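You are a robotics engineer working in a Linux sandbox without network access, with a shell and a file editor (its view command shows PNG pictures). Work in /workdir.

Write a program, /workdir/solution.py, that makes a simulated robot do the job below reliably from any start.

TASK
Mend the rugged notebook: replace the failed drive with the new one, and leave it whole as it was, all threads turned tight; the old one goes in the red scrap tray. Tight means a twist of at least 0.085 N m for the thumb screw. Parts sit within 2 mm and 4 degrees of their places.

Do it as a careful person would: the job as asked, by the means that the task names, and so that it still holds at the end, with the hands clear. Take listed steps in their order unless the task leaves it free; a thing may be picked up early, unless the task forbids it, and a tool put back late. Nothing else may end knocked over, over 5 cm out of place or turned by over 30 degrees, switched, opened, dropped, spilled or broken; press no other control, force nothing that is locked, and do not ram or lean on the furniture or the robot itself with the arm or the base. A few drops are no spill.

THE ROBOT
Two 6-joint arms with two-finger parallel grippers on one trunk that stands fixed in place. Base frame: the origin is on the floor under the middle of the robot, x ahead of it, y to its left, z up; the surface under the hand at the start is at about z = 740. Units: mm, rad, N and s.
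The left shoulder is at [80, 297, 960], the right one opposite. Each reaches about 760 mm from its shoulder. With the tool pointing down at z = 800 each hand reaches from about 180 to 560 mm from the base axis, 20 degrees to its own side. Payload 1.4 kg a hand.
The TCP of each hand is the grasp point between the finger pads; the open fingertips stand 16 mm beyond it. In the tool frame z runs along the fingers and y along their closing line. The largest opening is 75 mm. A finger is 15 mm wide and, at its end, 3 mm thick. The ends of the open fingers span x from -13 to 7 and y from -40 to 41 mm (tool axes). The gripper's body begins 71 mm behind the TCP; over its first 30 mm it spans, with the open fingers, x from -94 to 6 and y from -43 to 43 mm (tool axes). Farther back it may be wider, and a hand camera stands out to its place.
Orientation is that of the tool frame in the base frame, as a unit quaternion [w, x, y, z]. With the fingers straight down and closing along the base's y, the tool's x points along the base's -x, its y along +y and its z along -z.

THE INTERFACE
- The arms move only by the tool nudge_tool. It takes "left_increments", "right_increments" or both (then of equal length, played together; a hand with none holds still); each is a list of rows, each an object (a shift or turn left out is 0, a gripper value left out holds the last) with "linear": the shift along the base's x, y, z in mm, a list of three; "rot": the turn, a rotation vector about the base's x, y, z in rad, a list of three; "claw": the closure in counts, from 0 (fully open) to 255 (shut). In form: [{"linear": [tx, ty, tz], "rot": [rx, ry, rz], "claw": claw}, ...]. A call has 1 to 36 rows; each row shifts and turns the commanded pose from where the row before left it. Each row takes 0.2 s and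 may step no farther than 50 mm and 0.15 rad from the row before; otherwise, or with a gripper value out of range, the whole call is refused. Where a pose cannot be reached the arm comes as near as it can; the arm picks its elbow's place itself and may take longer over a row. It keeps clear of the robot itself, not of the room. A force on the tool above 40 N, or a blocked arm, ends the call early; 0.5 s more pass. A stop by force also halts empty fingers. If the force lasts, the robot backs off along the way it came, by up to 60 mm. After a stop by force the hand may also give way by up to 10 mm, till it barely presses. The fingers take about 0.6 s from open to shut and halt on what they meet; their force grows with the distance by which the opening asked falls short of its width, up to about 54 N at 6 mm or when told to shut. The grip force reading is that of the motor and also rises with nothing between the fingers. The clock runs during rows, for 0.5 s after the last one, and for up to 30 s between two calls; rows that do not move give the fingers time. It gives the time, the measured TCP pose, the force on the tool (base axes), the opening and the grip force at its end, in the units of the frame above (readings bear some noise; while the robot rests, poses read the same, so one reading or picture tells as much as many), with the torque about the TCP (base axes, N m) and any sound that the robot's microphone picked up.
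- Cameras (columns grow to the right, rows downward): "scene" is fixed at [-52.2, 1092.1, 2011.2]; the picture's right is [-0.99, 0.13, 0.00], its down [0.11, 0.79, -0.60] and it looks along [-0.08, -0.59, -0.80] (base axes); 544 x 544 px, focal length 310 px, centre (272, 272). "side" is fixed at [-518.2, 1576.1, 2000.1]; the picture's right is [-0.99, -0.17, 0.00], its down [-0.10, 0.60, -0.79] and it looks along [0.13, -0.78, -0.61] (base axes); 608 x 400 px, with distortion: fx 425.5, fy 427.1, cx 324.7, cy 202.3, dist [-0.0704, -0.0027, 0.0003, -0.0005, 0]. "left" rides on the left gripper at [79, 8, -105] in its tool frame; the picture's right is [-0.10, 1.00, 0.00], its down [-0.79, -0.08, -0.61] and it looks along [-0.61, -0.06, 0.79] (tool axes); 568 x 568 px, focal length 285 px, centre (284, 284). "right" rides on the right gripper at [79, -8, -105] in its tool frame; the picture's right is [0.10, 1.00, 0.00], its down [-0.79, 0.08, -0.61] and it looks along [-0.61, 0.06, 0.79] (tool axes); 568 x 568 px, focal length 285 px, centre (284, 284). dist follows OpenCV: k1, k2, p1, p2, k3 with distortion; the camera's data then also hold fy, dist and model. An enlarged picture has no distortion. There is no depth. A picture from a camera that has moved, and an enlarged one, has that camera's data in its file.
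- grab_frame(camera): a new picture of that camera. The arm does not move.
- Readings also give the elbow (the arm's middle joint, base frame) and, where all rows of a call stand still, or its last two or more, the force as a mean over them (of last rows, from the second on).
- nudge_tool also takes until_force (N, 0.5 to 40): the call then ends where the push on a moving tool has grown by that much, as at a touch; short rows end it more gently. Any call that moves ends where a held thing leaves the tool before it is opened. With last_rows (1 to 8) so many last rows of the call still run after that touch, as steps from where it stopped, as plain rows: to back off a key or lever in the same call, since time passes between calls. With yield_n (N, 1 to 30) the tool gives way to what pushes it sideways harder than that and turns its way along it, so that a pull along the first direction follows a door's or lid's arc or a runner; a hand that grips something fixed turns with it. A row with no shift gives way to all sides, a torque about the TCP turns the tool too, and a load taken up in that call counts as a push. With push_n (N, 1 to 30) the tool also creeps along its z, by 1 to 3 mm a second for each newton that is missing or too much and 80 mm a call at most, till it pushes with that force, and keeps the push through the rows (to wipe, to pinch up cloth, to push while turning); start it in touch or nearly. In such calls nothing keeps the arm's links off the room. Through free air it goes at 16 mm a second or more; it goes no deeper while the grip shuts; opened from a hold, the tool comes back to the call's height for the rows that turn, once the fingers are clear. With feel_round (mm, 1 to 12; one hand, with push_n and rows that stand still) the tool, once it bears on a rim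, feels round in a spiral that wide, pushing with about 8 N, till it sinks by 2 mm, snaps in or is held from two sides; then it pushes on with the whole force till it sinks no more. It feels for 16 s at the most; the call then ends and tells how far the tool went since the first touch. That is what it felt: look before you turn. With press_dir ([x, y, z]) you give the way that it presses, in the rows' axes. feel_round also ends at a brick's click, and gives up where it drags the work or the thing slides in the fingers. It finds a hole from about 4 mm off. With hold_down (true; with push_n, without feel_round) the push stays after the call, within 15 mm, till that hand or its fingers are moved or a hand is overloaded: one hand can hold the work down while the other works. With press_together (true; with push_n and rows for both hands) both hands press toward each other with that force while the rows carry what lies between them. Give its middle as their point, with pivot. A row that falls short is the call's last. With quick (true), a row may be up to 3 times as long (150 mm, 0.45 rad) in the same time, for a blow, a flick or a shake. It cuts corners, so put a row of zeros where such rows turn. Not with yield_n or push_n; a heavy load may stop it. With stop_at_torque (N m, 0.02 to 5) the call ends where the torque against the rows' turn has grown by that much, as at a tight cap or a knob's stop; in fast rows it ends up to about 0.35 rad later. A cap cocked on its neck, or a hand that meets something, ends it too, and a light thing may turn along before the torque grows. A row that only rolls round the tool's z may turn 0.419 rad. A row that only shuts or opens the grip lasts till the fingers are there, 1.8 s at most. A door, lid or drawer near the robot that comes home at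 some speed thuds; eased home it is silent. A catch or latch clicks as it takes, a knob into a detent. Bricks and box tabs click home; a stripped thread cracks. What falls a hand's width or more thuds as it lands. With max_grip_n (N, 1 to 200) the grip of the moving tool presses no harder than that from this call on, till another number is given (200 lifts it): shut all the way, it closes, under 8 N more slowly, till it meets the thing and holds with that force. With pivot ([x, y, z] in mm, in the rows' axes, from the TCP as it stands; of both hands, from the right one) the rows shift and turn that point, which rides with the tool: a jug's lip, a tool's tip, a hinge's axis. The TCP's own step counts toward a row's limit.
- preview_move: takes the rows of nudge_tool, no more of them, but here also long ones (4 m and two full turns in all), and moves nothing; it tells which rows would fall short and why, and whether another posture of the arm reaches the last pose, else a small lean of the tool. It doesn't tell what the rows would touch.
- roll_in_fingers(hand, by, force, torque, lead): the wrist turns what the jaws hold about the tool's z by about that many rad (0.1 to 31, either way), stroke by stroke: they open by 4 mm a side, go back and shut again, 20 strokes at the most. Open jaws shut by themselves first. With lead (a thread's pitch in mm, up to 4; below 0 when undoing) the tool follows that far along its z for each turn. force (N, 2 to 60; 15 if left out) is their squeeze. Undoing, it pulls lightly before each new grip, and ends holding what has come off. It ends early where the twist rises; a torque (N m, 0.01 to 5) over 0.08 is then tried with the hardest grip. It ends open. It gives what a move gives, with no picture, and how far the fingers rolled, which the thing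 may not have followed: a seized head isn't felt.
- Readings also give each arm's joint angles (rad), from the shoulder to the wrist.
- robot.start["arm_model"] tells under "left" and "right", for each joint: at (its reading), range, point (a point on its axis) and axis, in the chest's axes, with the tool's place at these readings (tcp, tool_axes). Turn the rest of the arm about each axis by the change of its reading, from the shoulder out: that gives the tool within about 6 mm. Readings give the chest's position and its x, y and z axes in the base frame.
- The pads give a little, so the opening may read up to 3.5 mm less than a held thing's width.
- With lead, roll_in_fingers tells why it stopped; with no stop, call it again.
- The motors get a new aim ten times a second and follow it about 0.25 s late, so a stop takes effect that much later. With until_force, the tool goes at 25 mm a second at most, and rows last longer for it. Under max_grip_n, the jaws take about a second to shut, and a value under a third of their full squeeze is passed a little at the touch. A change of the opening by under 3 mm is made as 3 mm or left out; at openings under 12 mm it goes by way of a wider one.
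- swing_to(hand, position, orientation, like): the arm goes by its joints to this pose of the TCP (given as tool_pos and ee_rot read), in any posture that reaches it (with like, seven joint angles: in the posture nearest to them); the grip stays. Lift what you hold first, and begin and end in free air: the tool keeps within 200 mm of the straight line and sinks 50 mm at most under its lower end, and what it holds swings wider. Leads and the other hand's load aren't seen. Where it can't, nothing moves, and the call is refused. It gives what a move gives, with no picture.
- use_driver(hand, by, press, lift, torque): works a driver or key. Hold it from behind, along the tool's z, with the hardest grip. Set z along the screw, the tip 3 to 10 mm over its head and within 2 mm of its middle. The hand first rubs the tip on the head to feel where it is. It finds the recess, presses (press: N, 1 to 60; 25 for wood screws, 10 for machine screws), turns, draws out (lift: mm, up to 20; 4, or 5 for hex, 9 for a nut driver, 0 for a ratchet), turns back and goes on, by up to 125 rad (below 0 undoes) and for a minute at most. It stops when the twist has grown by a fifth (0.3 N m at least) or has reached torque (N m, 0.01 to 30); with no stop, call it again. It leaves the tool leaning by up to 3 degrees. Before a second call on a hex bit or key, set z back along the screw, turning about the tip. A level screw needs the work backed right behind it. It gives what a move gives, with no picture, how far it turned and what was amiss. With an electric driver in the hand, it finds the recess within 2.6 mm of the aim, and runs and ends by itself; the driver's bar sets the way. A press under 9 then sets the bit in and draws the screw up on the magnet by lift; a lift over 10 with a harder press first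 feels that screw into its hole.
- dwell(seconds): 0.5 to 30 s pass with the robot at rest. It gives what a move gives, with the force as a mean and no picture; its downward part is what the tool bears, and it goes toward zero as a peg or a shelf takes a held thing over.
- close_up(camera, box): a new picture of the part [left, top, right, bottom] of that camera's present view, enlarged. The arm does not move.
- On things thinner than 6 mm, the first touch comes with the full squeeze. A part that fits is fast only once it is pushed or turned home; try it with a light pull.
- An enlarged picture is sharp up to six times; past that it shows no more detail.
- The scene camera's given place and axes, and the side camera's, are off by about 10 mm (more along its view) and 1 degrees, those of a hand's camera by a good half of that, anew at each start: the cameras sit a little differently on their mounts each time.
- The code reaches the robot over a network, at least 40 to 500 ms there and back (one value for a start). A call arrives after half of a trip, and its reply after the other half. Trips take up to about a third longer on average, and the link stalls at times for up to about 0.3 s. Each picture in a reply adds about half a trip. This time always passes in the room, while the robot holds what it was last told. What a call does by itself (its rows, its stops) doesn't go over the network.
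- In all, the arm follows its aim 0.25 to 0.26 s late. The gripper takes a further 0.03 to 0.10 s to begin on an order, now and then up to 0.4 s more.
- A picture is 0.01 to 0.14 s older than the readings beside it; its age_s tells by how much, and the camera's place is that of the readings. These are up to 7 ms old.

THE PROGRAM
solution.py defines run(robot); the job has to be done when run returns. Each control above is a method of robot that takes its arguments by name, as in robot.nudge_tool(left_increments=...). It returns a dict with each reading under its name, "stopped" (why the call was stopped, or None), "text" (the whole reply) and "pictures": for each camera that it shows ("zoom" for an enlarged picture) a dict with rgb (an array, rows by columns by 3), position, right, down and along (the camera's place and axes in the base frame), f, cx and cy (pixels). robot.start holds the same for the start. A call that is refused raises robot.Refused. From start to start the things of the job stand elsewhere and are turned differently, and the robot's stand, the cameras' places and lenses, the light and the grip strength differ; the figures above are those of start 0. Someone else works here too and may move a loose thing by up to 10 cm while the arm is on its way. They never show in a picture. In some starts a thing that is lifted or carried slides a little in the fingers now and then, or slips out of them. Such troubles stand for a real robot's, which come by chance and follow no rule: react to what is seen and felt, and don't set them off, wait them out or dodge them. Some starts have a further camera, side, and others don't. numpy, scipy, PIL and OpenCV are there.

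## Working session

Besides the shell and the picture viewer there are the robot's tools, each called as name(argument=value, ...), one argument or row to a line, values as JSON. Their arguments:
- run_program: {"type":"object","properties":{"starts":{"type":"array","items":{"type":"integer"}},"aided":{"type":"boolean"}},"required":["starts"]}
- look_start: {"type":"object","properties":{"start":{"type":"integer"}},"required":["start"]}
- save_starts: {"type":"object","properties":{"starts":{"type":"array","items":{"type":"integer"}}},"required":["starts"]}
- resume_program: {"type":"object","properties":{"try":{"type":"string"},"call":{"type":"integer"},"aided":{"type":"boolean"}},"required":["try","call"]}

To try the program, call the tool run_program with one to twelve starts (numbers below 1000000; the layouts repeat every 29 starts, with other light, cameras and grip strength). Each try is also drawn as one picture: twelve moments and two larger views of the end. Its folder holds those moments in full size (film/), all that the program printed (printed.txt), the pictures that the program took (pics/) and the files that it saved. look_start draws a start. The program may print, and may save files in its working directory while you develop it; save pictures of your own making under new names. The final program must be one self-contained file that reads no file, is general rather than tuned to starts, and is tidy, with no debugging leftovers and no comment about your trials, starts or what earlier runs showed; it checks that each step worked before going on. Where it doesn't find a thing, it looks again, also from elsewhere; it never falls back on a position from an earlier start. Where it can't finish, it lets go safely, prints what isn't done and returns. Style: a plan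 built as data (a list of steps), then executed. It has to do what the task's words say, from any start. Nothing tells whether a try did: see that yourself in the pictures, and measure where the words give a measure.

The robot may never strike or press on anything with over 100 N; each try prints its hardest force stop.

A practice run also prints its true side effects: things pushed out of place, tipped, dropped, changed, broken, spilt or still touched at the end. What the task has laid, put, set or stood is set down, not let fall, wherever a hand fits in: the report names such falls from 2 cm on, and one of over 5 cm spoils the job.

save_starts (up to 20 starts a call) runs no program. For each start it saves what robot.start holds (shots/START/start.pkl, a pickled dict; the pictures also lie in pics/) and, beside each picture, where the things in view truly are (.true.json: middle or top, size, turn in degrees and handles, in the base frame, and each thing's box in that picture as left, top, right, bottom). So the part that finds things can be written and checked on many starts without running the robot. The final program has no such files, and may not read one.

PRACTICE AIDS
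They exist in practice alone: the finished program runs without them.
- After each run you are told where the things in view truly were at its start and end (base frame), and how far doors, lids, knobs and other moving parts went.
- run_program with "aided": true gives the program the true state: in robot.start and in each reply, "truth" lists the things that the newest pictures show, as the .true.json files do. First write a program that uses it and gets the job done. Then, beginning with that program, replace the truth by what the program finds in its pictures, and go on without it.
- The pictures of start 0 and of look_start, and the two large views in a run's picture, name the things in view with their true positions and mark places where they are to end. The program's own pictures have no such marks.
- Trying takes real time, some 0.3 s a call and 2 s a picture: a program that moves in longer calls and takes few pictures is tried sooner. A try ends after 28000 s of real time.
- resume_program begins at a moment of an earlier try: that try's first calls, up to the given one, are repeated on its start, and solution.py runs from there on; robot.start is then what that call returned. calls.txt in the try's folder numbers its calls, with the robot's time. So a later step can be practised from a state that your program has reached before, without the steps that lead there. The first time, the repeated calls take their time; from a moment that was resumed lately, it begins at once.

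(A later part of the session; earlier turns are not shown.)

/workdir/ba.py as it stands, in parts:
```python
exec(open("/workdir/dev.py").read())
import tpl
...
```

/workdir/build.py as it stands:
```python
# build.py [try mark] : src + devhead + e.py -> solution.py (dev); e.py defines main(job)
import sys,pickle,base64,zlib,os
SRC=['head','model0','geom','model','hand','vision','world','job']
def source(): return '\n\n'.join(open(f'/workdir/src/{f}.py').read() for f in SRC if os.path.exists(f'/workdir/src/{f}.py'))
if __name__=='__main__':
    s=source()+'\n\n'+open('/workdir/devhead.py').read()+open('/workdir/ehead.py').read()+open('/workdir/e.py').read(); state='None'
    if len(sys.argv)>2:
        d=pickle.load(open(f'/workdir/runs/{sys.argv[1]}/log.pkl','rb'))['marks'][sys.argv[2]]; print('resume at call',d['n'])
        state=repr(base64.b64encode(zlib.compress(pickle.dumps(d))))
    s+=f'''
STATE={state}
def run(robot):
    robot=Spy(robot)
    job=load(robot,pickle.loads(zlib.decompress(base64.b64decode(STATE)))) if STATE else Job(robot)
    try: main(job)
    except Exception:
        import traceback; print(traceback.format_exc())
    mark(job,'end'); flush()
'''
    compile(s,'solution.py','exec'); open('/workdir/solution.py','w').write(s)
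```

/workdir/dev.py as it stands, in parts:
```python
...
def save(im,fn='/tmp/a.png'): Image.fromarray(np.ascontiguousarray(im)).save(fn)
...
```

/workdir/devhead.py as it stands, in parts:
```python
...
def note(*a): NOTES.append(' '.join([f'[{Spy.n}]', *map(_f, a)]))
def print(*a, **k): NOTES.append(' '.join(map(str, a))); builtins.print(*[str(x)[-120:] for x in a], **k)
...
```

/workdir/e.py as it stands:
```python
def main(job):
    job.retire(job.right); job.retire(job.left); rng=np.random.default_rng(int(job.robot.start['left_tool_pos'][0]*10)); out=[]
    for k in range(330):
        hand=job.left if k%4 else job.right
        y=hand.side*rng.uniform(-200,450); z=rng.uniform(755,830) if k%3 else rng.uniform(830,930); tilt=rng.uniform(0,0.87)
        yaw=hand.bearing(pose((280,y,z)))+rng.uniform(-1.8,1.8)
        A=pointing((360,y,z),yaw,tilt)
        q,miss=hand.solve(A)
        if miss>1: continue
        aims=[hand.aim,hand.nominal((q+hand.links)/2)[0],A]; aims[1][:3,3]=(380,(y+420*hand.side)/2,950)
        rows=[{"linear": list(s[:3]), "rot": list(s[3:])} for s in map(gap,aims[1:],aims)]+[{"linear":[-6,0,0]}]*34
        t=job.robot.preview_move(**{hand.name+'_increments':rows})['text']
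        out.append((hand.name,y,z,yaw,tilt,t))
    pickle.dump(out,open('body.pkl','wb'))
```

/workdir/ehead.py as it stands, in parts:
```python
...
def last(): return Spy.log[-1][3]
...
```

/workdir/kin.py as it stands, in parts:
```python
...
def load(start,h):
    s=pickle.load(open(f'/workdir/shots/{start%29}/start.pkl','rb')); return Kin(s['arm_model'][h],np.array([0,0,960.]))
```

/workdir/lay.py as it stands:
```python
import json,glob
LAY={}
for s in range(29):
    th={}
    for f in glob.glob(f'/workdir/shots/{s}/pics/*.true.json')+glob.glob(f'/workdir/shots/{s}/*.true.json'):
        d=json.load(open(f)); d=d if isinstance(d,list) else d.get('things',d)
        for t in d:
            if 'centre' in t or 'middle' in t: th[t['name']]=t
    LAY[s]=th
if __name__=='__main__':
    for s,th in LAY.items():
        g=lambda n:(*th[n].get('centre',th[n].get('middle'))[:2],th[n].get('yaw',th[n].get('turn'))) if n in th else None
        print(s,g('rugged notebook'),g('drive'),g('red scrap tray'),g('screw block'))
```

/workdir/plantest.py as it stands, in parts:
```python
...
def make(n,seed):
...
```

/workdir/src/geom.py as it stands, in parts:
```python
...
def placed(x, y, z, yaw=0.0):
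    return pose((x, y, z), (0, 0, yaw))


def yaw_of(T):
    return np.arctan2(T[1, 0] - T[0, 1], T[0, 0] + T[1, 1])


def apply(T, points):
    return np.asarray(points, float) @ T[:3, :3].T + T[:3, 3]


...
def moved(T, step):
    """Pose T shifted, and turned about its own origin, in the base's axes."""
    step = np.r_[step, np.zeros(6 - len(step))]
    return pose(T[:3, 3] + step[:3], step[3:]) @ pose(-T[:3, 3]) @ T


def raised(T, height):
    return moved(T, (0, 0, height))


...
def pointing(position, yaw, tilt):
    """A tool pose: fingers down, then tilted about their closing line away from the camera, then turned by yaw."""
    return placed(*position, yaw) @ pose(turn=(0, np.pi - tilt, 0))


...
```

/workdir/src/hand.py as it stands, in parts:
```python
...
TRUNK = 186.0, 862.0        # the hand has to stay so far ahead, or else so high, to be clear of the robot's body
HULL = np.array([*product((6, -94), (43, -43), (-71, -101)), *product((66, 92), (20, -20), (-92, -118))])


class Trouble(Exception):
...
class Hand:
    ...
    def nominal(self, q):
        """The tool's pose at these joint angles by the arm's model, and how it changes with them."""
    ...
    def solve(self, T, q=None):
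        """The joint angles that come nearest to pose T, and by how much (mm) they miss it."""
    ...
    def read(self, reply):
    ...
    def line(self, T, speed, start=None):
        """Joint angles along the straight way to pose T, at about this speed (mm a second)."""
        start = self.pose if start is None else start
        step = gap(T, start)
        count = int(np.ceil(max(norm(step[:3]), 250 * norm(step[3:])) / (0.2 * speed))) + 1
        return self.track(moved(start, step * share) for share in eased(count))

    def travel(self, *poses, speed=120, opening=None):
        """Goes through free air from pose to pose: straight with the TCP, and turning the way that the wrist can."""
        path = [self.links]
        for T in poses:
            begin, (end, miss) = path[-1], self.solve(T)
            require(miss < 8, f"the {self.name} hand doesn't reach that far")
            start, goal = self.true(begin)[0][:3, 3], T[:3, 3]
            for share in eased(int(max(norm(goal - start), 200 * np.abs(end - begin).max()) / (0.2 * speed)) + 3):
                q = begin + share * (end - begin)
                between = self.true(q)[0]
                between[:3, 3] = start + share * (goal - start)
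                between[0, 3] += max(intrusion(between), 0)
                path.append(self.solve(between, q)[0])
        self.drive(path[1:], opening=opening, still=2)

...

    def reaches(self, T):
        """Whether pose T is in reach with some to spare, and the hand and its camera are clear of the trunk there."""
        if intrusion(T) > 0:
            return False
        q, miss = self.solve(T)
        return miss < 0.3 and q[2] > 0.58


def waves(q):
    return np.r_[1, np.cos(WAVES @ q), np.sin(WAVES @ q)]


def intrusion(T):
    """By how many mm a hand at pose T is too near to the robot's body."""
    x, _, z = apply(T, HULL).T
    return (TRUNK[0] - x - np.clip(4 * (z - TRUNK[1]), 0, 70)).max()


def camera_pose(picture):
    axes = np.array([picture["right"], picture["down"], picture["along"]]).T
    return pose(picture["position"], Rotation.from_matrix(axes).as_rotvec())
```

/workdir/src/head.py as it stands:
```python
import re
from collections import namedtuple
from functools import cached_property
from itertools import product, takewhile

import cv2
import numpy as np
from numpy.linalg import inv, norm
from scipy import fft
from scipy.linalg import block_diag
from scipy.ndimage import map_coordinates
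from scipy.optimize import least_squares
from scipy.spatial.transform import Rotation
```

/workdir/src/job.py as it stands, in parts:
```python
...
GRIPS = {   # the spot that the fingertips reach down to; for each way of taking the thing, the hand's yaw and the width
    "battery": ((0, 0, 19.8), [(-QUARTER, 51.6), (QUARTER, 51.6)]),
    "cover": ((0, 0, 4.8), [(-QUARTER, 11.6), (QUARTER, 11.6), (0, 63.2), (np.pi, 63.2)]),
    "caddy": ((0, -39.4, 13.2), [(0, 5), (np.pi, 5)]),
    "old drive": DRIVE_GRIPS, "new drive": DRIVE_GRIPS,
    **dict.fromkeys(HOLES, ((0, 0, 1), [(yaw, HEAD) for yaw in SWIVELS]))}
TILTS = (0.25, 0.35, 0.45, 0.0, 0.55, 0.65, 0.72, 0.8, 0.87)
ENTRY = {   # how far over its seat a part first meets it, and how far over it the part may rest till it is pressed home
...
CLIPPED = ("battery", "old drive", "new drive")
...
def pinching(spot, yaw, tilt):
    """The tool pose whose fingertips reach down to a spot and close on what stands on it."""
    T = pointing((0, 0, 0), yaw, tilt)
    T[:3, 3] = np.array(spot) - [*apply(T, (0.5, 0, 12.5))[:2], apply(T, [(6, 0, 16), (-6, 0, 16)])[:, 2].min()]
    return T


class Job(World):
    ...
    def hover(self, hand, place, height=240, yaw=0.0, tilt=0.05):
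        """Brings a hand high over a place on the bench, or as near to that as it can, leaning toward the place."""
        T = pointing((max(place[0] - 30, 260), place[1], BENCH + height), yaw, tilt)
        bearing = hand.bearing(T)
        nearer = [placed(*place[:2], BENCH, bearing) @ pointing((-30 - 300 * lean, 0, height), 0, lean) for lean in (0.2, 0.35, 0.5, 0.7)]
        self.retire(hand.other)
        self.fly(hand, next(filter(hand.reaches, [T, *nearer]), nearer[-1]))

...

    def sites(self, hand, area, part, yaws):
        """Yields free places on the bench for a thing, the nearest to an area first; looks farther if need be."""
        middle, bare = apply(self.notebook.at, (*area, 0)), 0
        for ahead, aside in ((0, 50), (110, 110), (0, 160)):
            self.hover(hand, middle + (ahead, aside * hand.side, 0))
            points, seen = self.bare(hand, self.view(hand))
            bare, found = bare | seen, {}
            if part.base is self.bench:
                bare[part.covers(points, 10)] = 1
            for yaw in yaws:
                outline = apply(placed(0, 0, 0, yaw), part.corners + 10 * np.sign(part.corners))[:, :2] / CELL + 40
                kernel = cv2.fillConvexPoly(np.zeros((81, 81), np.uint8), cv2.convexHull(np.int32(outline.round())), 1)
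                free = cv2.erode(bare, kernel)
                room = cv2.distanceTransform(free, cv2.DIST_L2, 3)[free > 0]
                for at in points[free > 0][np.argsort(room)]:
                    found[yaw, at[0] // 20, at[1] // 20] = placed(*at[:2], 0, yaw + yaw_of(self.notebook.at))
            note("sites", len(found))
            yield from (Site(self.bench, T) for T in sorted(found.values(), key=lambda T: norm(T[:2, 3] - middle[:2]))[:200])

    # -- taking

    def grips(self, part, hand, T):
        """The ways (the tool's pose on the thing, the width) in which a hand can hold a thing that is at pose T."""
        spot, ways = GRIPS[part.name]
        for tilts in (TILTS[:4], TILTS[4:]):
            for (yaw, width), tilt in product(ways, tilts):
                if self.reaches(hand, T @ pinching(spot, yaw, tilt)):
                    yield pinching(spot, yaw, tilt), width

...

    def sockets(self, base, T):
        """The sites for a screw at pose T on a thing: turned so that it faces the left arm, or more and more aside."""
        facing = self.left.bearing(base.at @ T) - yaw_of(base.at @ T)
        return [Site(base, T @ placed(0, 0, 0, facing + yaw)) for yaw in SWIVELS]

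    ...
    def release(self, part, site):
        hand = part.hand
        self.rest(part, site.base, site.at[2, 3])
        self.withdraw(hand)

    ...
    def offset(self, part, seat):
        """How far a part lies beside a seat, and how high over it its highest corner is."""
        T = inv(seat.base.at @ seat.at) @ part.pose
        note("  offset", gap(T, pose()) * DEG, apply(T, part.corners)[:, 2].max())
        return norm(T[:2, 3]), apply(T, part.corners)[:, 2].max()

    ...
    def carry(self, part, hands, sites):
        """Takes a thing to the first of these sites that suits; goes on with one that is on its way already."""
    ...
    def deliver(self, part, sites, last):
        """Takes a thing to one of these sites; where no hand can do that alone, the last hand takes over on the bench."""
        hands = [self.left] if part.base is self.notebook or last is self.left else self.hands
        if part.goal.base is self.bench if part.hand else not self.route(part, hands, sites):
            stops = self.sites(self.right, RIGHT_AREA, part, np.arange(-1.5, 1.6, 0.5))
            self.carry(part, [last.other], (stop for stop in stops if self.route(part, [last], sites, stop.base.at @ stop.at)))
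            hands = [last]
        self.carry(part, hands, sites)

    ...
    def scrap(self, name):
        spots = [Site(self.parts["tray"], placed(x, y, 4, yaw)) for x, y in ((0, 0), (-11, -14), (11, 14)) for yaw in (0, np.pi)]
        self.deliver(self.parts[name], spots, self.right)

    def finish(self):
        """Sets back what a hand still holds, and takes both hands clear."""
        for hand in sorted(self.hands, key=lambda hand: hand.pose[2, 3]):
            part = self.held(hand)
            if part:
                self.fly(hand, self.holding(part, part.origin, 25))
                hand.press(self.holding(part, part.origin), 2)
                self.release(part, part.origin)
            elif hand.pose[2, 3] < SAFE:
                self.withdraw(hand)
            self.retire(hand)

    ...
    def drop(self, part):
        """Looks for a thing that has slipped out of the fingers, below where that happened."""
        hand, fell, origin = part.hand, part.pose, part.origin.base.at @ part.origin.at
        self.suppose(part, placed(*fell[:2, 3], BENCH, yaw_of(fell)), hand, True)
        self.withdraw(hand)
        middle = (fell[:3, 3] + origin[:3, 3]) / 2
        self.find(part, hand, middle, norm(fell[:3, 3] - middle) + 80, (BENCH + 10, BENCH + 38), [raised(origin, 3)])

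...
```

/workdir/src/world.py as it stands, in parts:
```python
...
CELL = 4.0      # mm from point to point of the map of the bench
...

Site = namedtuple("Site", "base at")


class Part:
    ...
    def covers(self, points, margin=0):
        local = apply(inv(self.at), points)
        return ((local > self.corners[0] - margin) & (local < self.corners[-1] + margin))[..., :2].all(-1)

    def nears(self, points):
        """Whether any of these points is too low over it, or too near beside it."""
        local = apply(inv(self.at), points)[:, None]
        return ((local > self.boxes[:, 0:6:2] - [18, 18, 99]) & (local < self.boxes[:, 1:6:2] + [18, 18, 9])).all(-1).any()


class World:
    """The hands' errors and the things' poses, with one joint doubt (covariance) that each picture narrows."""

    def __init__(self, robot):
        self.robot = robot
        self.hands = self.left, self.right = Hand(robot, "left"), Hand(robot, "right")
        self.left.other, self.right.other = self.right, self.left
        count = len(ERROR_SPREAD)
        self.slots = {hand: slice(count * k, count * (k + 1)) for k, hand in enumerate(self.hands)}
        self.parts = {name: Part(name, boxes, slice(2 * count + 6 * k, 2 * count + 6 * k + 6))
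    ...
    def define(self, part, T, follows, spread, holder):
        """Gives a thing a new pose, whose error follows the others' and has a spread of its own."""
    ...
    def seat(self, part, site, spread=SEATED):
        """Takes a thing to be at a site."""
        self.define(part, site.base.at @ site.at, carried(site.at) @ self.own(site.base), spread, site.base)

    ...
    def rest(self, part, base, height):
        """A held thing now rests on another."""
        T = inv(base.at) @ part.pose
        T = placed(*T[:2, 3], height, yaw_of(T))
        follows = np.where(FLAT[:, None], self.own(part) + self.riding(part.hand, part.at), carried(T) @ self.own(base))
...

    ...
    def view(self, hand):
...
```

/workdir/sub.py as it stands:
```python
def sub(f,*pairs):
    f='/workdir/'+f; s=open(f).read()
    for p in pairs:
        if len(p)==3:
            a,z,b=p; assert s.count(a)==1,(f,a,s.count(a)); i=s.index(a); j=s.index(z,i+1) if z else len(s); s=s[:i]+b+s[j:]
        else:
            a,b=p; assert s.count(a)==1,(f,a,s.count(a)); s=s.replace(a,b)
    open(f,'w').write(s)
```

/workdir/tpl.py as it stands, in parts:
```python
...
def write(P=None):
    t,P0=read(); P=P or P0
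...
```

```bash
cd /workdir && cat > /tmp/c.py <<'E'
exec(open('/workdir/dev.py').read())
D=pickle.load(open('/tmp/body.pkl','rb'))
D=[d for d in D if d[7] or d[6]==150]
im=np.full((900,1500,3),255,np.uint8)
for k,(z0,z1) in enumerate(((755,775),(775,800),(800,830),(830,860),(860,890),(890,930))):
    ox,oy=500*(k%3),450*(k//3)
    cv2.putText(im,f'z {z0}-{z1}',(ox+20,oy+20),0,.6,(0,0,0))
    for x in (150,200,250,300): r=oy+430-int((x-150)*2.6); cv2.line(im,(ox,r),(ox+490,r),(200,200,200)); cv2.putText(im,str(x),(ox,r),0,.4,(0,0,0))
    for a in (-1.57,0,1.57): cv2.line(im,(ox+300+int(a*95),oy),(ox+300+int(a*95),oy+440),(200,200,200))
    for s,h,y,z,yaw,tilt,x,b in D:
        if z0<=z<z1:
            g=1 if h=='left' else -1; c=(int(255*tilt/.87),0,int(255*(1-tilt/.87)))
            cv2.circle(im,(ox+300+int(g*yaw*95),oy+430-int((x-150)*2.6)),5,c,-1 if abs(y*g-300)<110 else 1)
            if abs(y)<70: cv2.drawMarker(im,(ox+300+int(g*yaw*95),oy+430-int((x-150)*2.6)),(0,160,0),cv2.MARKER_CROSS,6)
save(im)
E
python /tmp/c.py
```

```text
(no output)
```

View /tmp/a.png

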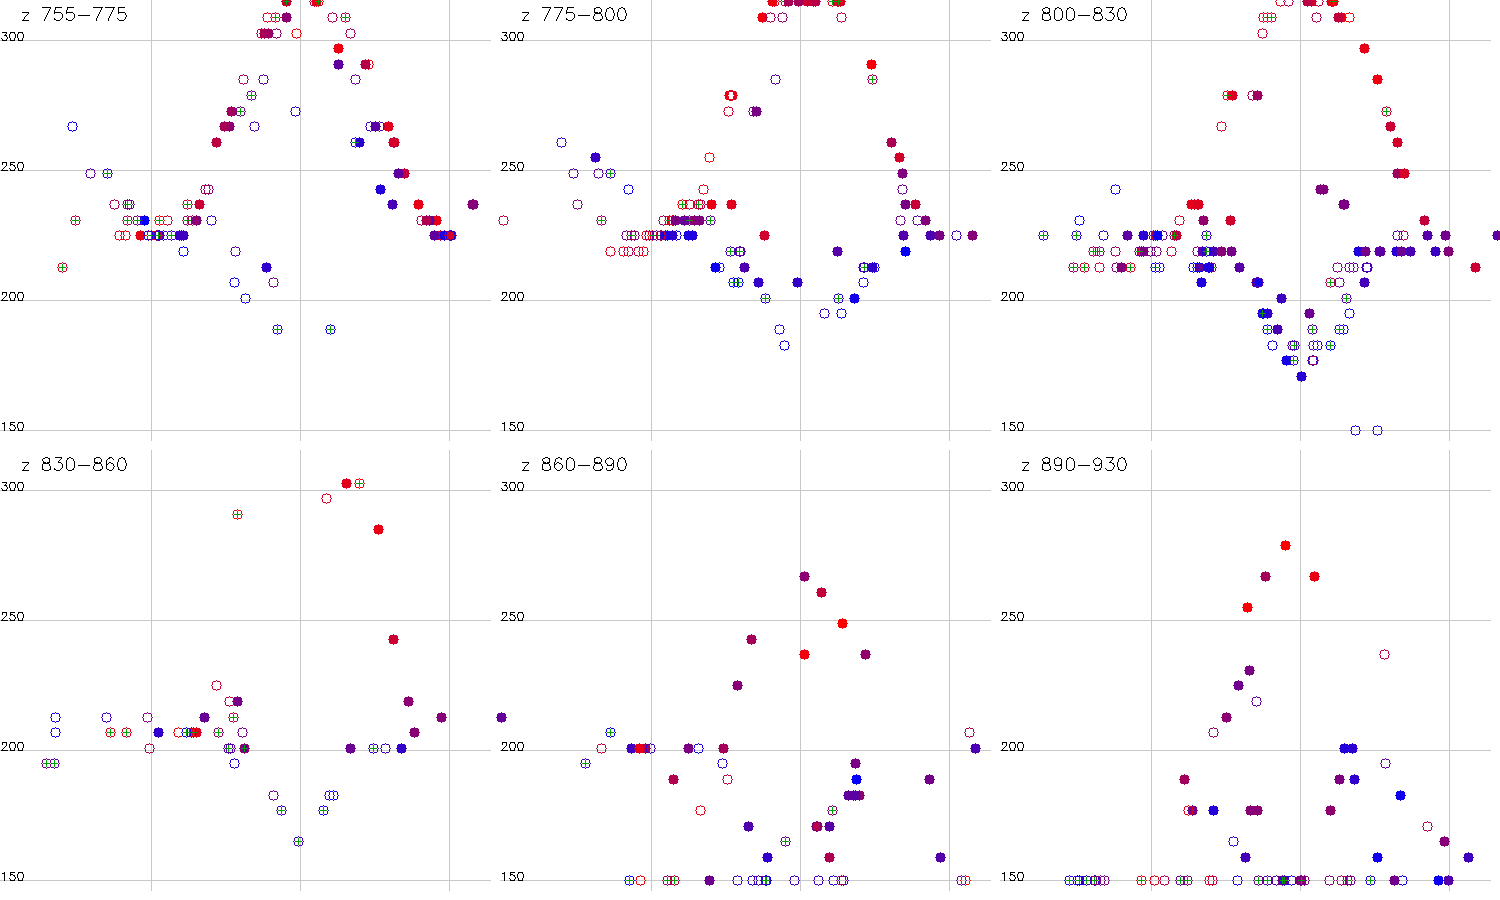

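```bash
cd /workdir && cat > /tmp/b.py <<'E'
exec(open('/workdir/dev.py').read())
D=pickle.load(open('/tmp/body.pkl','rb'))
D=[d for d in D if d[7]]
Ts=[pointing((d[6],d[2],d[3]),d[4],d[5]) for d in D]
def ev(pts,x0,z1,slope,relief):
    out=[]
    for T in Ts:
        x,_,z=apply(T,pts).T; out.append((x0-x-np.clip(slope*(z-z1),0,relief)).max())
    return np.array(out)
Z=np.array([d[3] for d in D])
for name,pts in (('old',HULL),('f',np.r_[HULL,[*product((6,),(48,-48),(0,)),*product((-55,),(48,-48),(-35,))]]),('g',np.r_[HULL,[*product((-8,),(48,-48),(0,)),*product((-55,),(46,-46),(-35,))]]),('h',np.r_[HULL,[*product((-20,-55),(48,-48),(-25,))]])):
  for x0,z1,sl,rel in ((186,862,4,70),(186,862,4,45),(182,866,4,40),(180,866,3,40),(178,866,3,35)):
    v=ev(pts,x0,z1,sl,rel); print(name,x0,z1,sl,rel,np.percentile(v[Z<800],[0,1,5,25,50,75,90]).round(),np.percentile(v[Z>=800],[0,1,5,25,50,75,90]).round())
v=ev(pts,182,866,4,40)
for i in np.argsort(v)[:12]: print(*map(_f,D[i]),v[i].round())
E
OMP_NUM_THREADS=1 python /tmp/b.py
```

```text
old 186 862 4 70 [-54. -45. -14.   7.  16.  29.  53.] [-59. -54. -41. -15.  16.  39.  67.]
old 186 862 4 45 [-36. -31. -14.   7.  17.  29.  56.] [-40. -34. -25.   4.  25.  55.  79.]
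old 182 866 4 40 [-35. -29. -15.   4.  13.  27.  58.] [-33. -31. -22.   5.  25.  57.  82.]
old 180 866 3 40 [-34. -30. -15.   2.  11.  25.  56.] [-35. -31. -24.   4.  23.  55.  80.]
old 178 866 3 35 [-36. -28. -17.  -0.   9.  23.  54.] [-32. -29. -21.   6.  25.  57.  81.]
f 186 862 4 70 [-0.  1.  5. 10. 17. 29. 53.] [-22. -14.   0.  14.  21.  39.  67.]
f 186 862 4 45 [-0.  1.  5. 10. 17. 29. 56.] [ 2.  4.  9. 17. 27. 55. 79.]
f 182 866 4 40 [-4. -3.  2.  7. 13. 27. 58.] [-2.  1.  6. 14. 27. 57. 82.]
f 180 866 3 40 [-6. -5.  0.  5. 11. 25. 56.] [-3.  2.  5. 12. 26. 55. 80.]
f 178 866 3 35 [-8. -7. -2.  3. 10. 23. 54.] [-5.  0.  3. 11. 26. 57. 81.]
g 186 862 4 70 [-2. -0.  4.  9. 16. 29. 53.] [-22. -15.  -2.  12.  19.  39.  67.]
g 186 862 4 45 [-2. -0.  5.  9. 17. 29. 56.] [-12.  -2.   6.  16.  26.  55.  79.]
g 182 866 4 40 [-6. -4.  1.  6. 13. 27. 58.] [-6. -1.  4. 14. 27. 57. 82.]
g 180 866 3 40 [-8. -6. -1.  4. 11. 25. 56.] [-6. -1.  3. 12. 25. 55. 80.]
g 178 866 3 35 [-10.  -8.  -3.   2.  10.  23.  54.] [-4. -2.  3. 10. 26. 57. 81.]
h 186 862 4 70 [-6.  1.  5. 10. 17. 29. 53.] [-44. -37. -17.   9.  19.  39.  67.]
h 186 862 4 45 [ 1.  3.  5. 11. 18. 29. 56.] [-19. -13.  -2.  15.  27.  55.  79.]
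h 182 866 4 40 [-3. -1.  2.  7. 14. 27. 58.] [-18. -11.  -0.  12.  27.  57.  82.]
h 180 866 3 40 [-5. -3. -0.  5. 12. 25. 56.] [-20. -13.  -0.  11.  25.  55.  80.]
h 178 866 3 35 [-7. -5. -2.  3. 10. 23. 54.] [-17. -10.  -2.   9.  25.  57.  81.]
20 right -221.88 854.43 1.50 0.17 207 True -18.0
13 left 41.11 844.75 -2.01 0.77 207 True -12.0
20 left 422.51 861.58 1.78 0.59 207 True -11.0
20 left 149.01 865.47 -1.58 0.21 201 True -10.0
13 left 91.02 859.82 -1.59 0.61 201 True -10.0
13 left 289.39 862.19 -1.63 0.56 201 True -9.0
13 left 231.13 869.03 -1.70 0.80 201 True -9.0
20 right -69.44 804.95 1.00 0.19 225 True -5.0
20 left -24.63 806.30 -1.00 0.08 219 True -5.0
13 left 83.80 861.45 -2.10 0.69 201 True -4.0
13 left 333.66 806.83 1.02 0.14 219 True -3.0
20 left 256.97 839.60 1.48 0.46 213 True -3.0
```

```bash
cd /workdir && cp old/e_full.py e.py && python - <<'E'
from sub import sub
sub('src/head.py',('from collections import namedtuple\n',''),('from itertools import product, takewhile\n','from itertools import product, takewhile\nfrom typing import NamedTuple\n'))
sub('src/world.py',('''Site = namedtuple("Site", "base at")

''',''),
('''class World:
''','''class Site(NamedTuple):
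    """A pose on a thing."""
    base: Part
    at: np.ndarray

    @property
    def pose(self):
        return self.base.at @ self.at


class World:
'''),
('self.define(part, site.base.at @ site.at,','self.define(part, site.pose,'))
sub('src/hand.py',
('''(-92, -118))])
''','''(-92, -118))])
FINGERS = np.array([(x, y, z) for x, z in ((6, 0), (-55, -35)) for y in (48, -48)])
'''),
('''                between[0, 3] += max(intrusion(between), 0)
                path.append(self.solve(between, q)[0])
''','''                q = self.solve(between, q)[0]
                path.append(self.solve(moved(between, [max(self.intrusion(q), 0)]), q)[0])
'''),
('''    def reaches(self, T):''','''def waves''','''    def intrusion(self, q):
        """By how many mm the hand, at these joint angles, is too near to the robot's body."""
        x, _, z = apply(self.nominal(q)[0], np.r_[HULL, FINGERS]).T
        return (TRUNK[0] - x - np.clip(4 * (z - TRUNK[1]), 0, 45)).max()

    def reaches(self, T, above=0):
        """Whether pose T, and nearly so much above it, is in reach with some to spare and clear of the trunk."""
        q, miss = self.solve(T)
        if miss > 0.3 or q[2] < 0.58 or self.intrusion(q) > 0:
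            return False
        q, miss = self.solve(raised(T, above), q)
        return miss < 4.5 and self.intrusion(q) <= 0


'''),
('''def intrusion(T):''','''def camera_pose''',''))
s=open('src/job.py').read().replace('site.base.at @ site.at','site.pose').replace('seat.base.at @ seat.at','seat.pose').replace('part.origin.base.at @ part.origin.at','part.origin.pose'); open('src/job.py','w').write(s)
sub('src/job.py',
('TILTS = (0.25, 0.35, 0.45, 0.0, 0.55, 0.65, 0.72, 0.8, 0.87)','UPRIGHT, STEEP = (0.25, 0.35, 0.45, 0.0), (0.55, 0.65, 0.72, 0.8, 0.87)      # tilts of the hand'),
('''    def sites(self''','''    # -- taking''','''    def sites(self, hand, area, part, yaws):
        """Free places on the bench for a thing, the nearest to an area first."""
        middle, bare, found = apply(self.notebook.at, (*area, 0)), 0, {}
        for ahead, aside in ((0, 160), (110, 110), (0, 50)):
            self.hover(hand, middle + (ahead, aside * hand.side, 0))
            points, seen = self.bare(hand, self.view(hand))
            bare = bare | seen
        if part.base is self.bench:
            bare[part.covers(points, 10)] = 1
        for yaw in yaws:
            outline = apply(placed(0, 0, 0, yaw), part.corners + 10 * np.sign(part.corners))[:, :2] / CELL + 40
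            free = cv2.erode(bare, cv2.fillConvexPoly(np.zeros((81, 81), np.uint8), cv2.convexHull(np.int32(outline.round())), 1))
            for at in points[free > 0][np.argsort(cv2.distanceTransform(free, cv2.DIST_L2, 3)[free > 0])]:
                found[yaw, at[0] // 20, at[1] // 20] = placed(*at[:2], 0, yaw + yaw_of(self.notebook.at))
        note("sites", len(found))
        return [Site(self.bench, T) for T in sorted(found.values(), key=lambda T: norm(T[:2, 3] - middle[:2]))[:200]]

'''),
('''    def grips(self''','''    def sockets''','''    def grips(self, part, hand):
        """The ways (the tool's pose on it, the width) to hold a thing. Pulling and pressing take an upright hand."""
        spot, ways = GRIPS[part.name]
        groups = (UPRIGHT,) if hand is self.left and part.name in CLIPPED else (UPRIGHT, STEEP)
        return [(pinching(spot, yaw, tilt), width) for tilts in groups for (yaw, width), tilt in product(ways, tilts)]

    def reaches(self, hand, T):
        """Whether a hand can come down to pose T, clear of the things round it."""
        things = (part for part in self.parts.values() if part.base or part is self.bench)
        return not any(part.nears(apply(T, HULL)) for part in things) and hand.reaches(T, 65)

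    def route(self, part, hands, sites):
        """The hand, the grip, its width and the first of these sites to which it can take a thing; None if there is none."""
        for hand in hands:
            grips = [(grip, width) for grip, width in self.grips(part, hand) if self.reaches(hand, part.at @ grip)]
            for site in sites if grips else ():
                for grip, width in grips:
                    if self.reaches(hand, site.pose @ grip):
                        return hand, grip, width, site
        return None

'''),
('''            self.carry(part, [last.other], (stop for stop in stops if self.route(part, [last], sites, stop.base.at @ stop.at)))
''','''            grips = (grip for grip, _ in self.grips(part, last) if any(self.reaches(last, site.pose @ grip) for site in sites))
            self.carry(part, [last.other], (stop for grip in grips for stop in stops if self.reaches(last, stop.pose @ grip)))
'''),
('self.rest(part, site.base, site.at[2, 3])','self.rest(part, site.base, apply(site.at, part.corners)[:, 2].min())'),
('''        spots = [Site(self.parts["tray"]''','''    def finish''','''        """Lays a thing in the tray: flat in its middle or, for want of reach, toward a corner and on its near edge first."""
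        part, tray = self.parts[name], self.parts["tray"]
        spots = [placed(0, 0, 4, side) @ pose((x - 34, y, 0), (0, -tip, 0)) @ placed(34, 0, 0, yaw)
                 for x, y, tip in ((0, 0, 0), (-11, -14, 0), (-9, -14, 0.2), (-8, -14, 0.4))
                 for side, yaw in product((0, np.pi), repeat=2)]
        if part.base is not tray:
            self.deliver(part, [Site(tray, T) for T in spots], self.right)

'''))
E
export OMP_NUM_THREADS=1; (timeout 560 python plantest.py 0,1,2 $(seq 0 2 28) > /tmp/p0.txt &  timeout 560 python plantest.py 0,1,2 $(seq 1 2 28) > /tmp/p1.txt; wait); sort -n /tmp/p0.txt /tmp/p1.txt | sed 's/battery:l52.0.25//; s/cover://; s/l12.0.25//; s/old dri:/O:/g; s/new dri:/N:/g; s/>be//g'
```

```text
0 0 15s 2.0 [-56,204] [-64,324] O:l5/0.25[-176,-180] O:r22/0.65>tr N:l5/0.25>no 
0 1 16s 2.0 [-56,204] [-64,324] O:l5/0.25[-176,-180] O:r22/0.55>tr N:l5/0.25>no 
0 2 18s 2.0 [-56,204] [-64,324] O:l5/0.25[-176,-180] O:r22/0.55>tr N:l5/0.25>no 
1 0 14s 3.0 [-72,212] [-56,332] O:l5/0.25[-172,-168] O:r5/0.25>tr N:l5/0.25>no 
1 1 20s 3.0 [-72,212] [-56,332] O:l5/0.25[-172,-168] O:r5/0.25>tr N:l5/0.25>no 
1 2 15s 3.0 [-72,212] [-56,332] O:l5/0.45>tr N:l5/0.25>no 
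2 0 14s 2.2 [-68,204] [-64,324] O:l5/0.25[-172,-156] O:r5/0.25>tr N:l5/0.25>no 
2 1 19s 2.1 [-68,204] [-64,324] O:l5/0.25[-172,-156] O:r5/0.25>tr N:l5/0.25>no 
2 2 20s 2.1 [-68,204] [-64,324] O:l5/0.25[-172,-156] O:r5/0.25>tr N:l5/0.25>no 
3 0 10s 2.4 [-52,212] [-68,332] O:l5/0.35[-148,-356] O:r5/0.00>tr N:l5/0.25>no 
3 1 11s 2.3 [-52,212] [-68,332] O:l5/0.35[-148,-356] O:r22/0.25>tr N:l5/0.25>no 
3 2 15s 2.4 [-52,212] [-68,332] O:l5/0.35[-148,-356] O:r5/0.00>tr N:l5/0.25>no 
4 0 20s 2.0 [-68,204] [-64,324] O:l5/0.25[-172,-136] O:r22/0.55>tr N:l5/0.00>no 
4 1 19s 2.1 [-68,204] [-64,324]  !!FAIL put the failed drive in the tray: I find no way for the old drive
4 2 18s 1.9 [-68,204] [-64,324]  !!FAIL put the failed drive in the tray: I find no way for the old drive
5 0 20s 3.0 [-72,212] [-56,332] O:l5/0.35[,44,-224] O:r22/0.35>tr N:l22/0.25>no 
5 1 18s 3.0 [-72,212] [-56,332] O:l5/0.35[,44,-224] O:r5/0.45>tr N:l5/0.25>no 
5 2 19s 2.8 [-72,212] [-56,332] O:l5/0.45[,44,-224] O:r22/0.35>tr N:l22/0.25>no 
6 0 11s 3.0 [-72,212] [-56,332] O:l5/0.45>tr N:l5/0.25>no 
6 1 11s 3.0 [-72,212] [-56,332] O:l5/0.45>tr N:l5/0.25>no 
6 2 16s 3.0 [-72,212] [-56,332] O:l5/0.35>tr N:l5/0.25>no 
7 0 14s 3.0 [-72,212] [-56,332] O:l5/0.45>tr N:l5/0.25>no 
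7 1 12s 3.0 [-72,212] [-56,332] O:l5/0.35>tr N:l5/0.25>no 
7 2 12s 3.0 [-72,212] [-56,332] O:l5/0.35>tr N:l5/0.25>no 
8 0 15s 3.0 [-72,212] [-56,332] O:l5/0.45>tr N:l5/0.25>no 
8 1 12s 3.0 [-72,212] [-56,332] O:l5/0.45>tr N:l5/0.25>no 
8 2 10s 3.0 [-72,212] [-56,332] O:l5/0.45>tr N:l5/0.25>no 
9 0 28s 2.2 [-72,204] [-64,324] O:l5/0.25[-176,-136] O:r5/0.25>tr N:l5/0.25>no 
9 1 21s 2.1 [-72,204] [-64,324] O:l5/0.25[-176,-136] O:r5/0.25>tr N:l5/0.25>no 
9 2 23s 2.1 [-72,204] [-64,324] O:l5/0.25[-176,-136] O:r5/0.25>tr N:l5/0.45>no 
10 0 16s 3.0 [-72,212] [-56,332] O:l5/0.45>tr N:r5/0.00[-136,-224] N:l5/0.25>no 
10 1 15s 3.0 [-72,212] [-56,332] O:l5/0.25[-140,-216] O:r22/0.35>tr N:r5/0.00[-136,-224] N:l5/0.25>no 
10 2 13s 2.9 [-72,212] [-56,332] O:l5/0.25[-140,-216] O:r22/0.25>tr N:r5/0.00[-136,-224] N:l5/0.25>no 
11 0 16s 2.6 [-68,204] [-64,324] O:l22/0.45>tr N:l5/0.25>no 
11 1 11s 2.4 [-68,204] [-64,324] O:l22/0.45>tr N:l5/0.25>no 
11 2 11s 2.6 [-68,204] [-64,324] O:l22/0.45>tr N:l5/0.25>no 
12 0 11s 2.2 [-68,204] [-64,324] O:l5/0.25[-144,-216] O:r5/0.25>tr N:l22/0.45>no 
12 1 11s 2.0 [-68,204] [-64,324] O:l5/0.25[-144,-216] O:r5/0.25>tr N:l22/0.45>no 
12 2 10s 2.1 [-68,204] [-64,324] O:l5/0.25[-144,-216] O:r5/0.25>tr N:l22/0.45>no 
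13 0 9s 3.0 [-68,204] [-64,324] O:l5/0.35>tr N:l5/0.00>no 
13 1 10s 3.0 [-68,204] [-64,324] O:l5/0.45>tr N:l5/0.25>no 
13 2 10s 3.0 [-68,204] [-64,324] O:l5/0.45>tr N:l22/0.45>no 
14 0 11s 3.0 [-72,212] [-56,332] O:l5/0.25[-116,-208] O:r22/0.25>tr N:l5/0.00>no 
14 1 11s 3.0 [-72,212] [-56,332] O:l5/0.25[-116,-208] O:r22/0.35>tr N:l5/0.00>no 
14 2 11s 3.0 [-72,212] [-56,332] O:l5/0.45>tr N:l5/0.00>no 
15 0 11s 2.6 [-48,204] [-64,324] O:l5/0.35[,-76,-356] O:r22/0.35>tr N:l5/0.25>no 
15 1 12s 2.4 [-48,204] [-64,324] O:l5/0.35[,-76,-356] O:r22/0.35>tr N:l5/0.25>no 
15 2 11s 2.8 [-48,204] [-64,324] O:l5/0.35[,-76,-356] O:r22/0.35>tr N:l5/0.25>no 
16 0 17s 2.2 [-52,204] [-64,324] O:l5/0.25[-176,-136] O:r22/0.25>tr N:l5/0.35>no 
16 1 18s 2.2 [-52,204] [-64,324] O:l5/0.25[-176,-136] O:r5/0.45>tr N:l5/0.25>no 
16 2 19s 2.1 [-52,204] [-64,324] O:l5/0.25[-176,-136] O:r5/0.45>tr N:l5/0.25>no 
17 0 10s 2.0 [-56,204] [-64,324] O:l5/0.25[-136,-220] O:r22/0.72>tr N:l5/0.25>no 
17 1 10s 2.1 [-56,204] [-64,324] O:l5/0.25[-136,-220] O:r22/0.65>tr N:l5/0.35>no 
17 2 11s 2.0 [-56,204] [-64,324] O:l5/0.35[-136,-220] O:r22/0.65>tr N:l5/0.35>no 
18 0 11s 3.0 [-72,212] [-56,332] O:l5/0.45>tr N:l5/0.00>no 
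18 1 12s 3.0 [-72,212] [-56,332] O:l5/0.25[-116,-208] O:r5/0.25>tr N:l5/0.25>no 
18 2 12s 3.0 [-72,212] [-56,332] O:l5/0.45>tr N:l5/0.25>no 
19 0 11s 2.2 [-68,204] [-64,324] O:l5/0.25[-140,-216] O:r5/0.25>tr N:r5/0.25[-148,-220] N:l5/0.25>no 
19 1 11s 2.1 [-68,204] [-64,324] O:l5/0.25[-140,-216] O:r5/0.25>tr N:r5/0.25[-148,-220] N:l5/0.25>no 
19 2 11s 2.0 [-68,204] [-64,324] O:l5/0.25[-140,-216] O:r5/0.25>tr N:r5/0.25[-148,-220] N:l5/0.25>no 
20 0 12s 2.2 [-68,204] [-64,324] O:l5/0.25[-128,-208] O:r22/0.45>tr N:r5/0.25[-144,-232] N:l5/0.25>no 
20 1 12s 2.2 [-68,204] [-64,324] O:l5/0.25[-128,-208] O:r22/0.45>tr N:r5/0.25[-144,-232] N:l5/0.25>no 
20 2 13s 2.1 [-68,204] [-64,324] O:l5/0.25[-128,-208] O:r22/0.45>tr N:r5/0.25[-144,-232] N:l5/0.25>no 
21 0 20s 2.2 [-72,204] [-64,324] O:l5/0.25[-176,-116] O:r5/0.25>tr N:r5/0.25[-148,-220] N:l5/0.25>no 
21 1 18s 1.9 [-72,204] [-64,324] O:l5/0.35[-176,-116] O:r5/0.25>tr N:r5/0.25[-148,-220] N:l5/0.35>no 
21 2 21s 2.0 [-72,204] [-64,324] O:l5/0.25[-176,-116] O:r5/0.35>tr N:r5/0.25[-148,-220] N:l5/0.25>no 
22 0 11s 3.0 [-56,212] [-56,332] O:l5/0.25[-132,-344] O:r22/0.25>tr N:l5/0.00>no 
22 1 18s 3.0 [-56,212] [-56,332] O:l5/0.00[-132,-344] O:r22/0.25>tr N:l5/0.00>no 
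22 2 14s 3.0 [-56,212] [-56,332] O:l5/0.45>tr N:l5/0.00>no 
23 0 12s 3.0 [-56,212] [-56,332] O:l5/0.25[-132,-344] O:r5/0.00>tr N:l5/0.00>no 
23 1 16s 3.0 [-56,212] [-56,332] O:l22/0.00[-140,-344] O:r5/0.00>tr N:l5/0.25>no 
23 2 11s 3.0 [-56,212] [-56,332] O:l22/0.00[-132,-344] O:r22/0.25>tr N:l5/0.25>no 
24 0 13s 2.2 [-68,204] [-64,324] O:l5/0.25[-176,-164] O:r5/0.25>tr N:r5/0.25[-144,-232] N:l5/0.25>no 
25 0 13s 2.2 [-72,204] [-64,324] O:l5/0.25[-172,-156] O:r5/0.25>tr N:l5/0.35>no 
```

```bash
cd /workdir && cat > /tmp/b.py <<'E'
__name__='x'
exec(open('/workdir/plantest.py').read())
def why(job,hand,T):
    near=[p.name for p in job.parts.values() if (p.base or p is job.bench) and p.nears(apply(T,HULL))]
    q,m=hand.solve(T); q2,m2=hand.solve(raised(T,65),q)
    return f'near {near} low {apply(T,HULL)[:,2].min()-740:.0f} intr {hand.intrusion(q):.0f} miss {m:.2f} elbow {q[2]:.2f} up {m2:.1f} q {q}'
for seed in (1,2):
  job=make(4,seed); tray=job.parts['tray']; spot,ways=GRIPS['old drive']
  for t in (.35,.45,.55,.65,.72):
    print('stop',t,why(job,job.right,job.notebook.at@placed(-172,-136,0)@pinching(spot,0,t)))
    for tip in (.4,.55): print('   ',t,tip,why(job,job.right,tray.at@placed(0,0,4)@pose((-42,-14,0),(0,-tip,0))@placed(34,0,0)@pinching(spot,0,t)))
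E
OMP_NUM_THREADS=1 python /tmp/b.py
```

```text
stop 0.35 near [] low 83 intr -57 miss 0.00 elbow 1.24 up 0.0 q [0.92 0.95 1.24 0.72 1.82 0.94]
    0.35 0.4 near [] low 46 intr -369 miss 26.40 elbow 0.48 up 31.2 q [0.37 1.38 0.48 0.44 1.81 0.27]
    0.35 0.55 near [] low 29 intr -378 miss 2.96 elbow 0.48 up 7.3 q [0.39 1.4  0.48 0.36 1.87 0.26]
stop 0.45 near [] low 71 intr -48 miss 0.00 elbow 1.34 up 0.0 q [0.95 0.9  1.34 0.61 1.91 0.96]
    0.45 0.4 near [] low 33 intr -376 miss 12.50 elbow 0.48 up 16.8 q [0.38 1.4  0.48 0.38 1.85 0.26]
    0.45 0.55 near [] low 15 intr -380 miss 0.00 elbow 0.75 up 0.0 q [0.4  1.3  0.75 0.11 1.9  0.24]
stop 0.55 near [] low 58 intr -41 miss 0.00 elbow 1.43 up 0.0 q [0.98 0.86 1.43 0.51 2.   0.97]
    0.55 0.4 near [] low 19 intr -384 miss 0.00 elbow 0.52 up 2.7 q [0.39 1.4  0.52 0.29 1.89 0.25]
    0.55 0.55 near ['bench'] low 2 intr -382 miss 0.00 elbow 0.95 up 0.0 q [ 0.41  1.24  0.95 -0.13  1.93  0.22]
stop 0.65 near [] low 45 intr -34 miss 0.00 elbow 1.51 up 0.0 q [1.02 0.84 1.51 0.41 2.09 0.98]
    0.65 0.4 near ['bench'] low 5 intr -385 miss 0.00 elbow 0.81 up 0.0 q [0.4  1.29 0.81 0.   1.92 0.23]
    0.65 0.55 near ['bench'] low -11 intr -385 miss 0.00 elbow 1.07 up 0.0 q [ 0.42  1.22  1.07 -0.35  1.96  0.18]
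stop 0.72 near [] low 35 intr -31 miss 0.01 elbow 1.57 up 0.0 q [1.04 0.82 1.57 0.34 2.16 0.98]
    0.72 0.4 near ['bench'] low -4 intr -387 miss 0.00 elbow 0.93 up 0.0 q [ 0.41  1.26  0.93 -0.16  1.94  0.21]
    0.72 0.55 near ['bench'] low -20 intr -387 miss 0.00 elbow 1.14 up 0.0 q [ 0.42  1.23  1.14 -0.49  1.98  0.16]
stop 0.35 near [] low 83 intr -48 miss 0.00 elbow 1.26 up 0.0 q [0.93 0.94 1.26 0.71 1.83 0.92]
    0.35 0.4 near [] low 46 intr -362 miss 26.26 elbow 0.48 up 30.5 q [0.39 1.41 0.48 0.42 1.79 0.26]
    0.35 0.55 near [] low 29 intr -371 miss 2.51 elbow 0.48 up 6.3 q [0.41 1.42 0.48 0.35 1.85 0.25]
stop 0.45 near [] low 71 intr -39 miss 0.00 elbow 1.37 up 0.0 q [0.97 0.89 1.37 0.6  1.91 0.93]
    0.45 0.4 near [] low 33 intr -369 miss 12.19 elbow 0.48 up 15.9 q [0.4  1.42 0.48 0.36 1.82 0.25]
    0.45 0.55 near [] low 15 intr -372 miss 0.00 elbow 0.77 up 0.0 q [0.42 1.31 0.77 0.08 1.88 0.23]
stop 0.55 near [] low 58 intr -31 miss 0.00 elbow 1.47 up 0.0 q [1.   0.85 1.47 0.49 2.   0.94]
    0.55 0.4 near [] low 19 intr -376 miss 0.00 elbow 0.53 up 1.7 q [0.41 1.42 0.53 0.26 1.86 0.24]
    0.55 0.55 near ['bench'] low 2 intr -373 miss 0.00 elbow 0.97 up 0.0 q [ 0.43  1.26  0.97 -0.17  1.91  0.2 ]
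stop 0.65 near [] low 45 intr -25 miss 0.00 elbow 1.56 up 0.0 q [1.03 0.82 1.56 0.38 2.09 0.95]
    0.65 0.4 near ['bench'] low 5 intr -376 miss 0.00 elbow 0.83 up 0.0 q [ 0.42  1.31  0.83 -0.03  1.89  0.22]
    0.65 0.55 near ['bench'] low -11 intr -375 miss 0.00 elbow 1.10 up 0.0 q [ 0.44  1.24  1.1  -0.39  1.93  0.17]
stop 0.72 near [] low 35 intr -21 miss 0.00 elbow 1.61 up 0.0 q [1.06 0.81 1.61 0.31 2.16 0.95]
    0.72 0.4 near ['bench'] low -4 intr -377 miss 0.00 elbow 0.95 up 0.0 q [ 0.43  1.28  0.95 -0.2   1.91  0.2 ]
    0.72 0.55 near ['bench'] low -20 intr -378 miss 0.00 elbow 1.16 up 0.0 q [ 0.44  1.25  1.16 -0.53  1.95  0.15]
```

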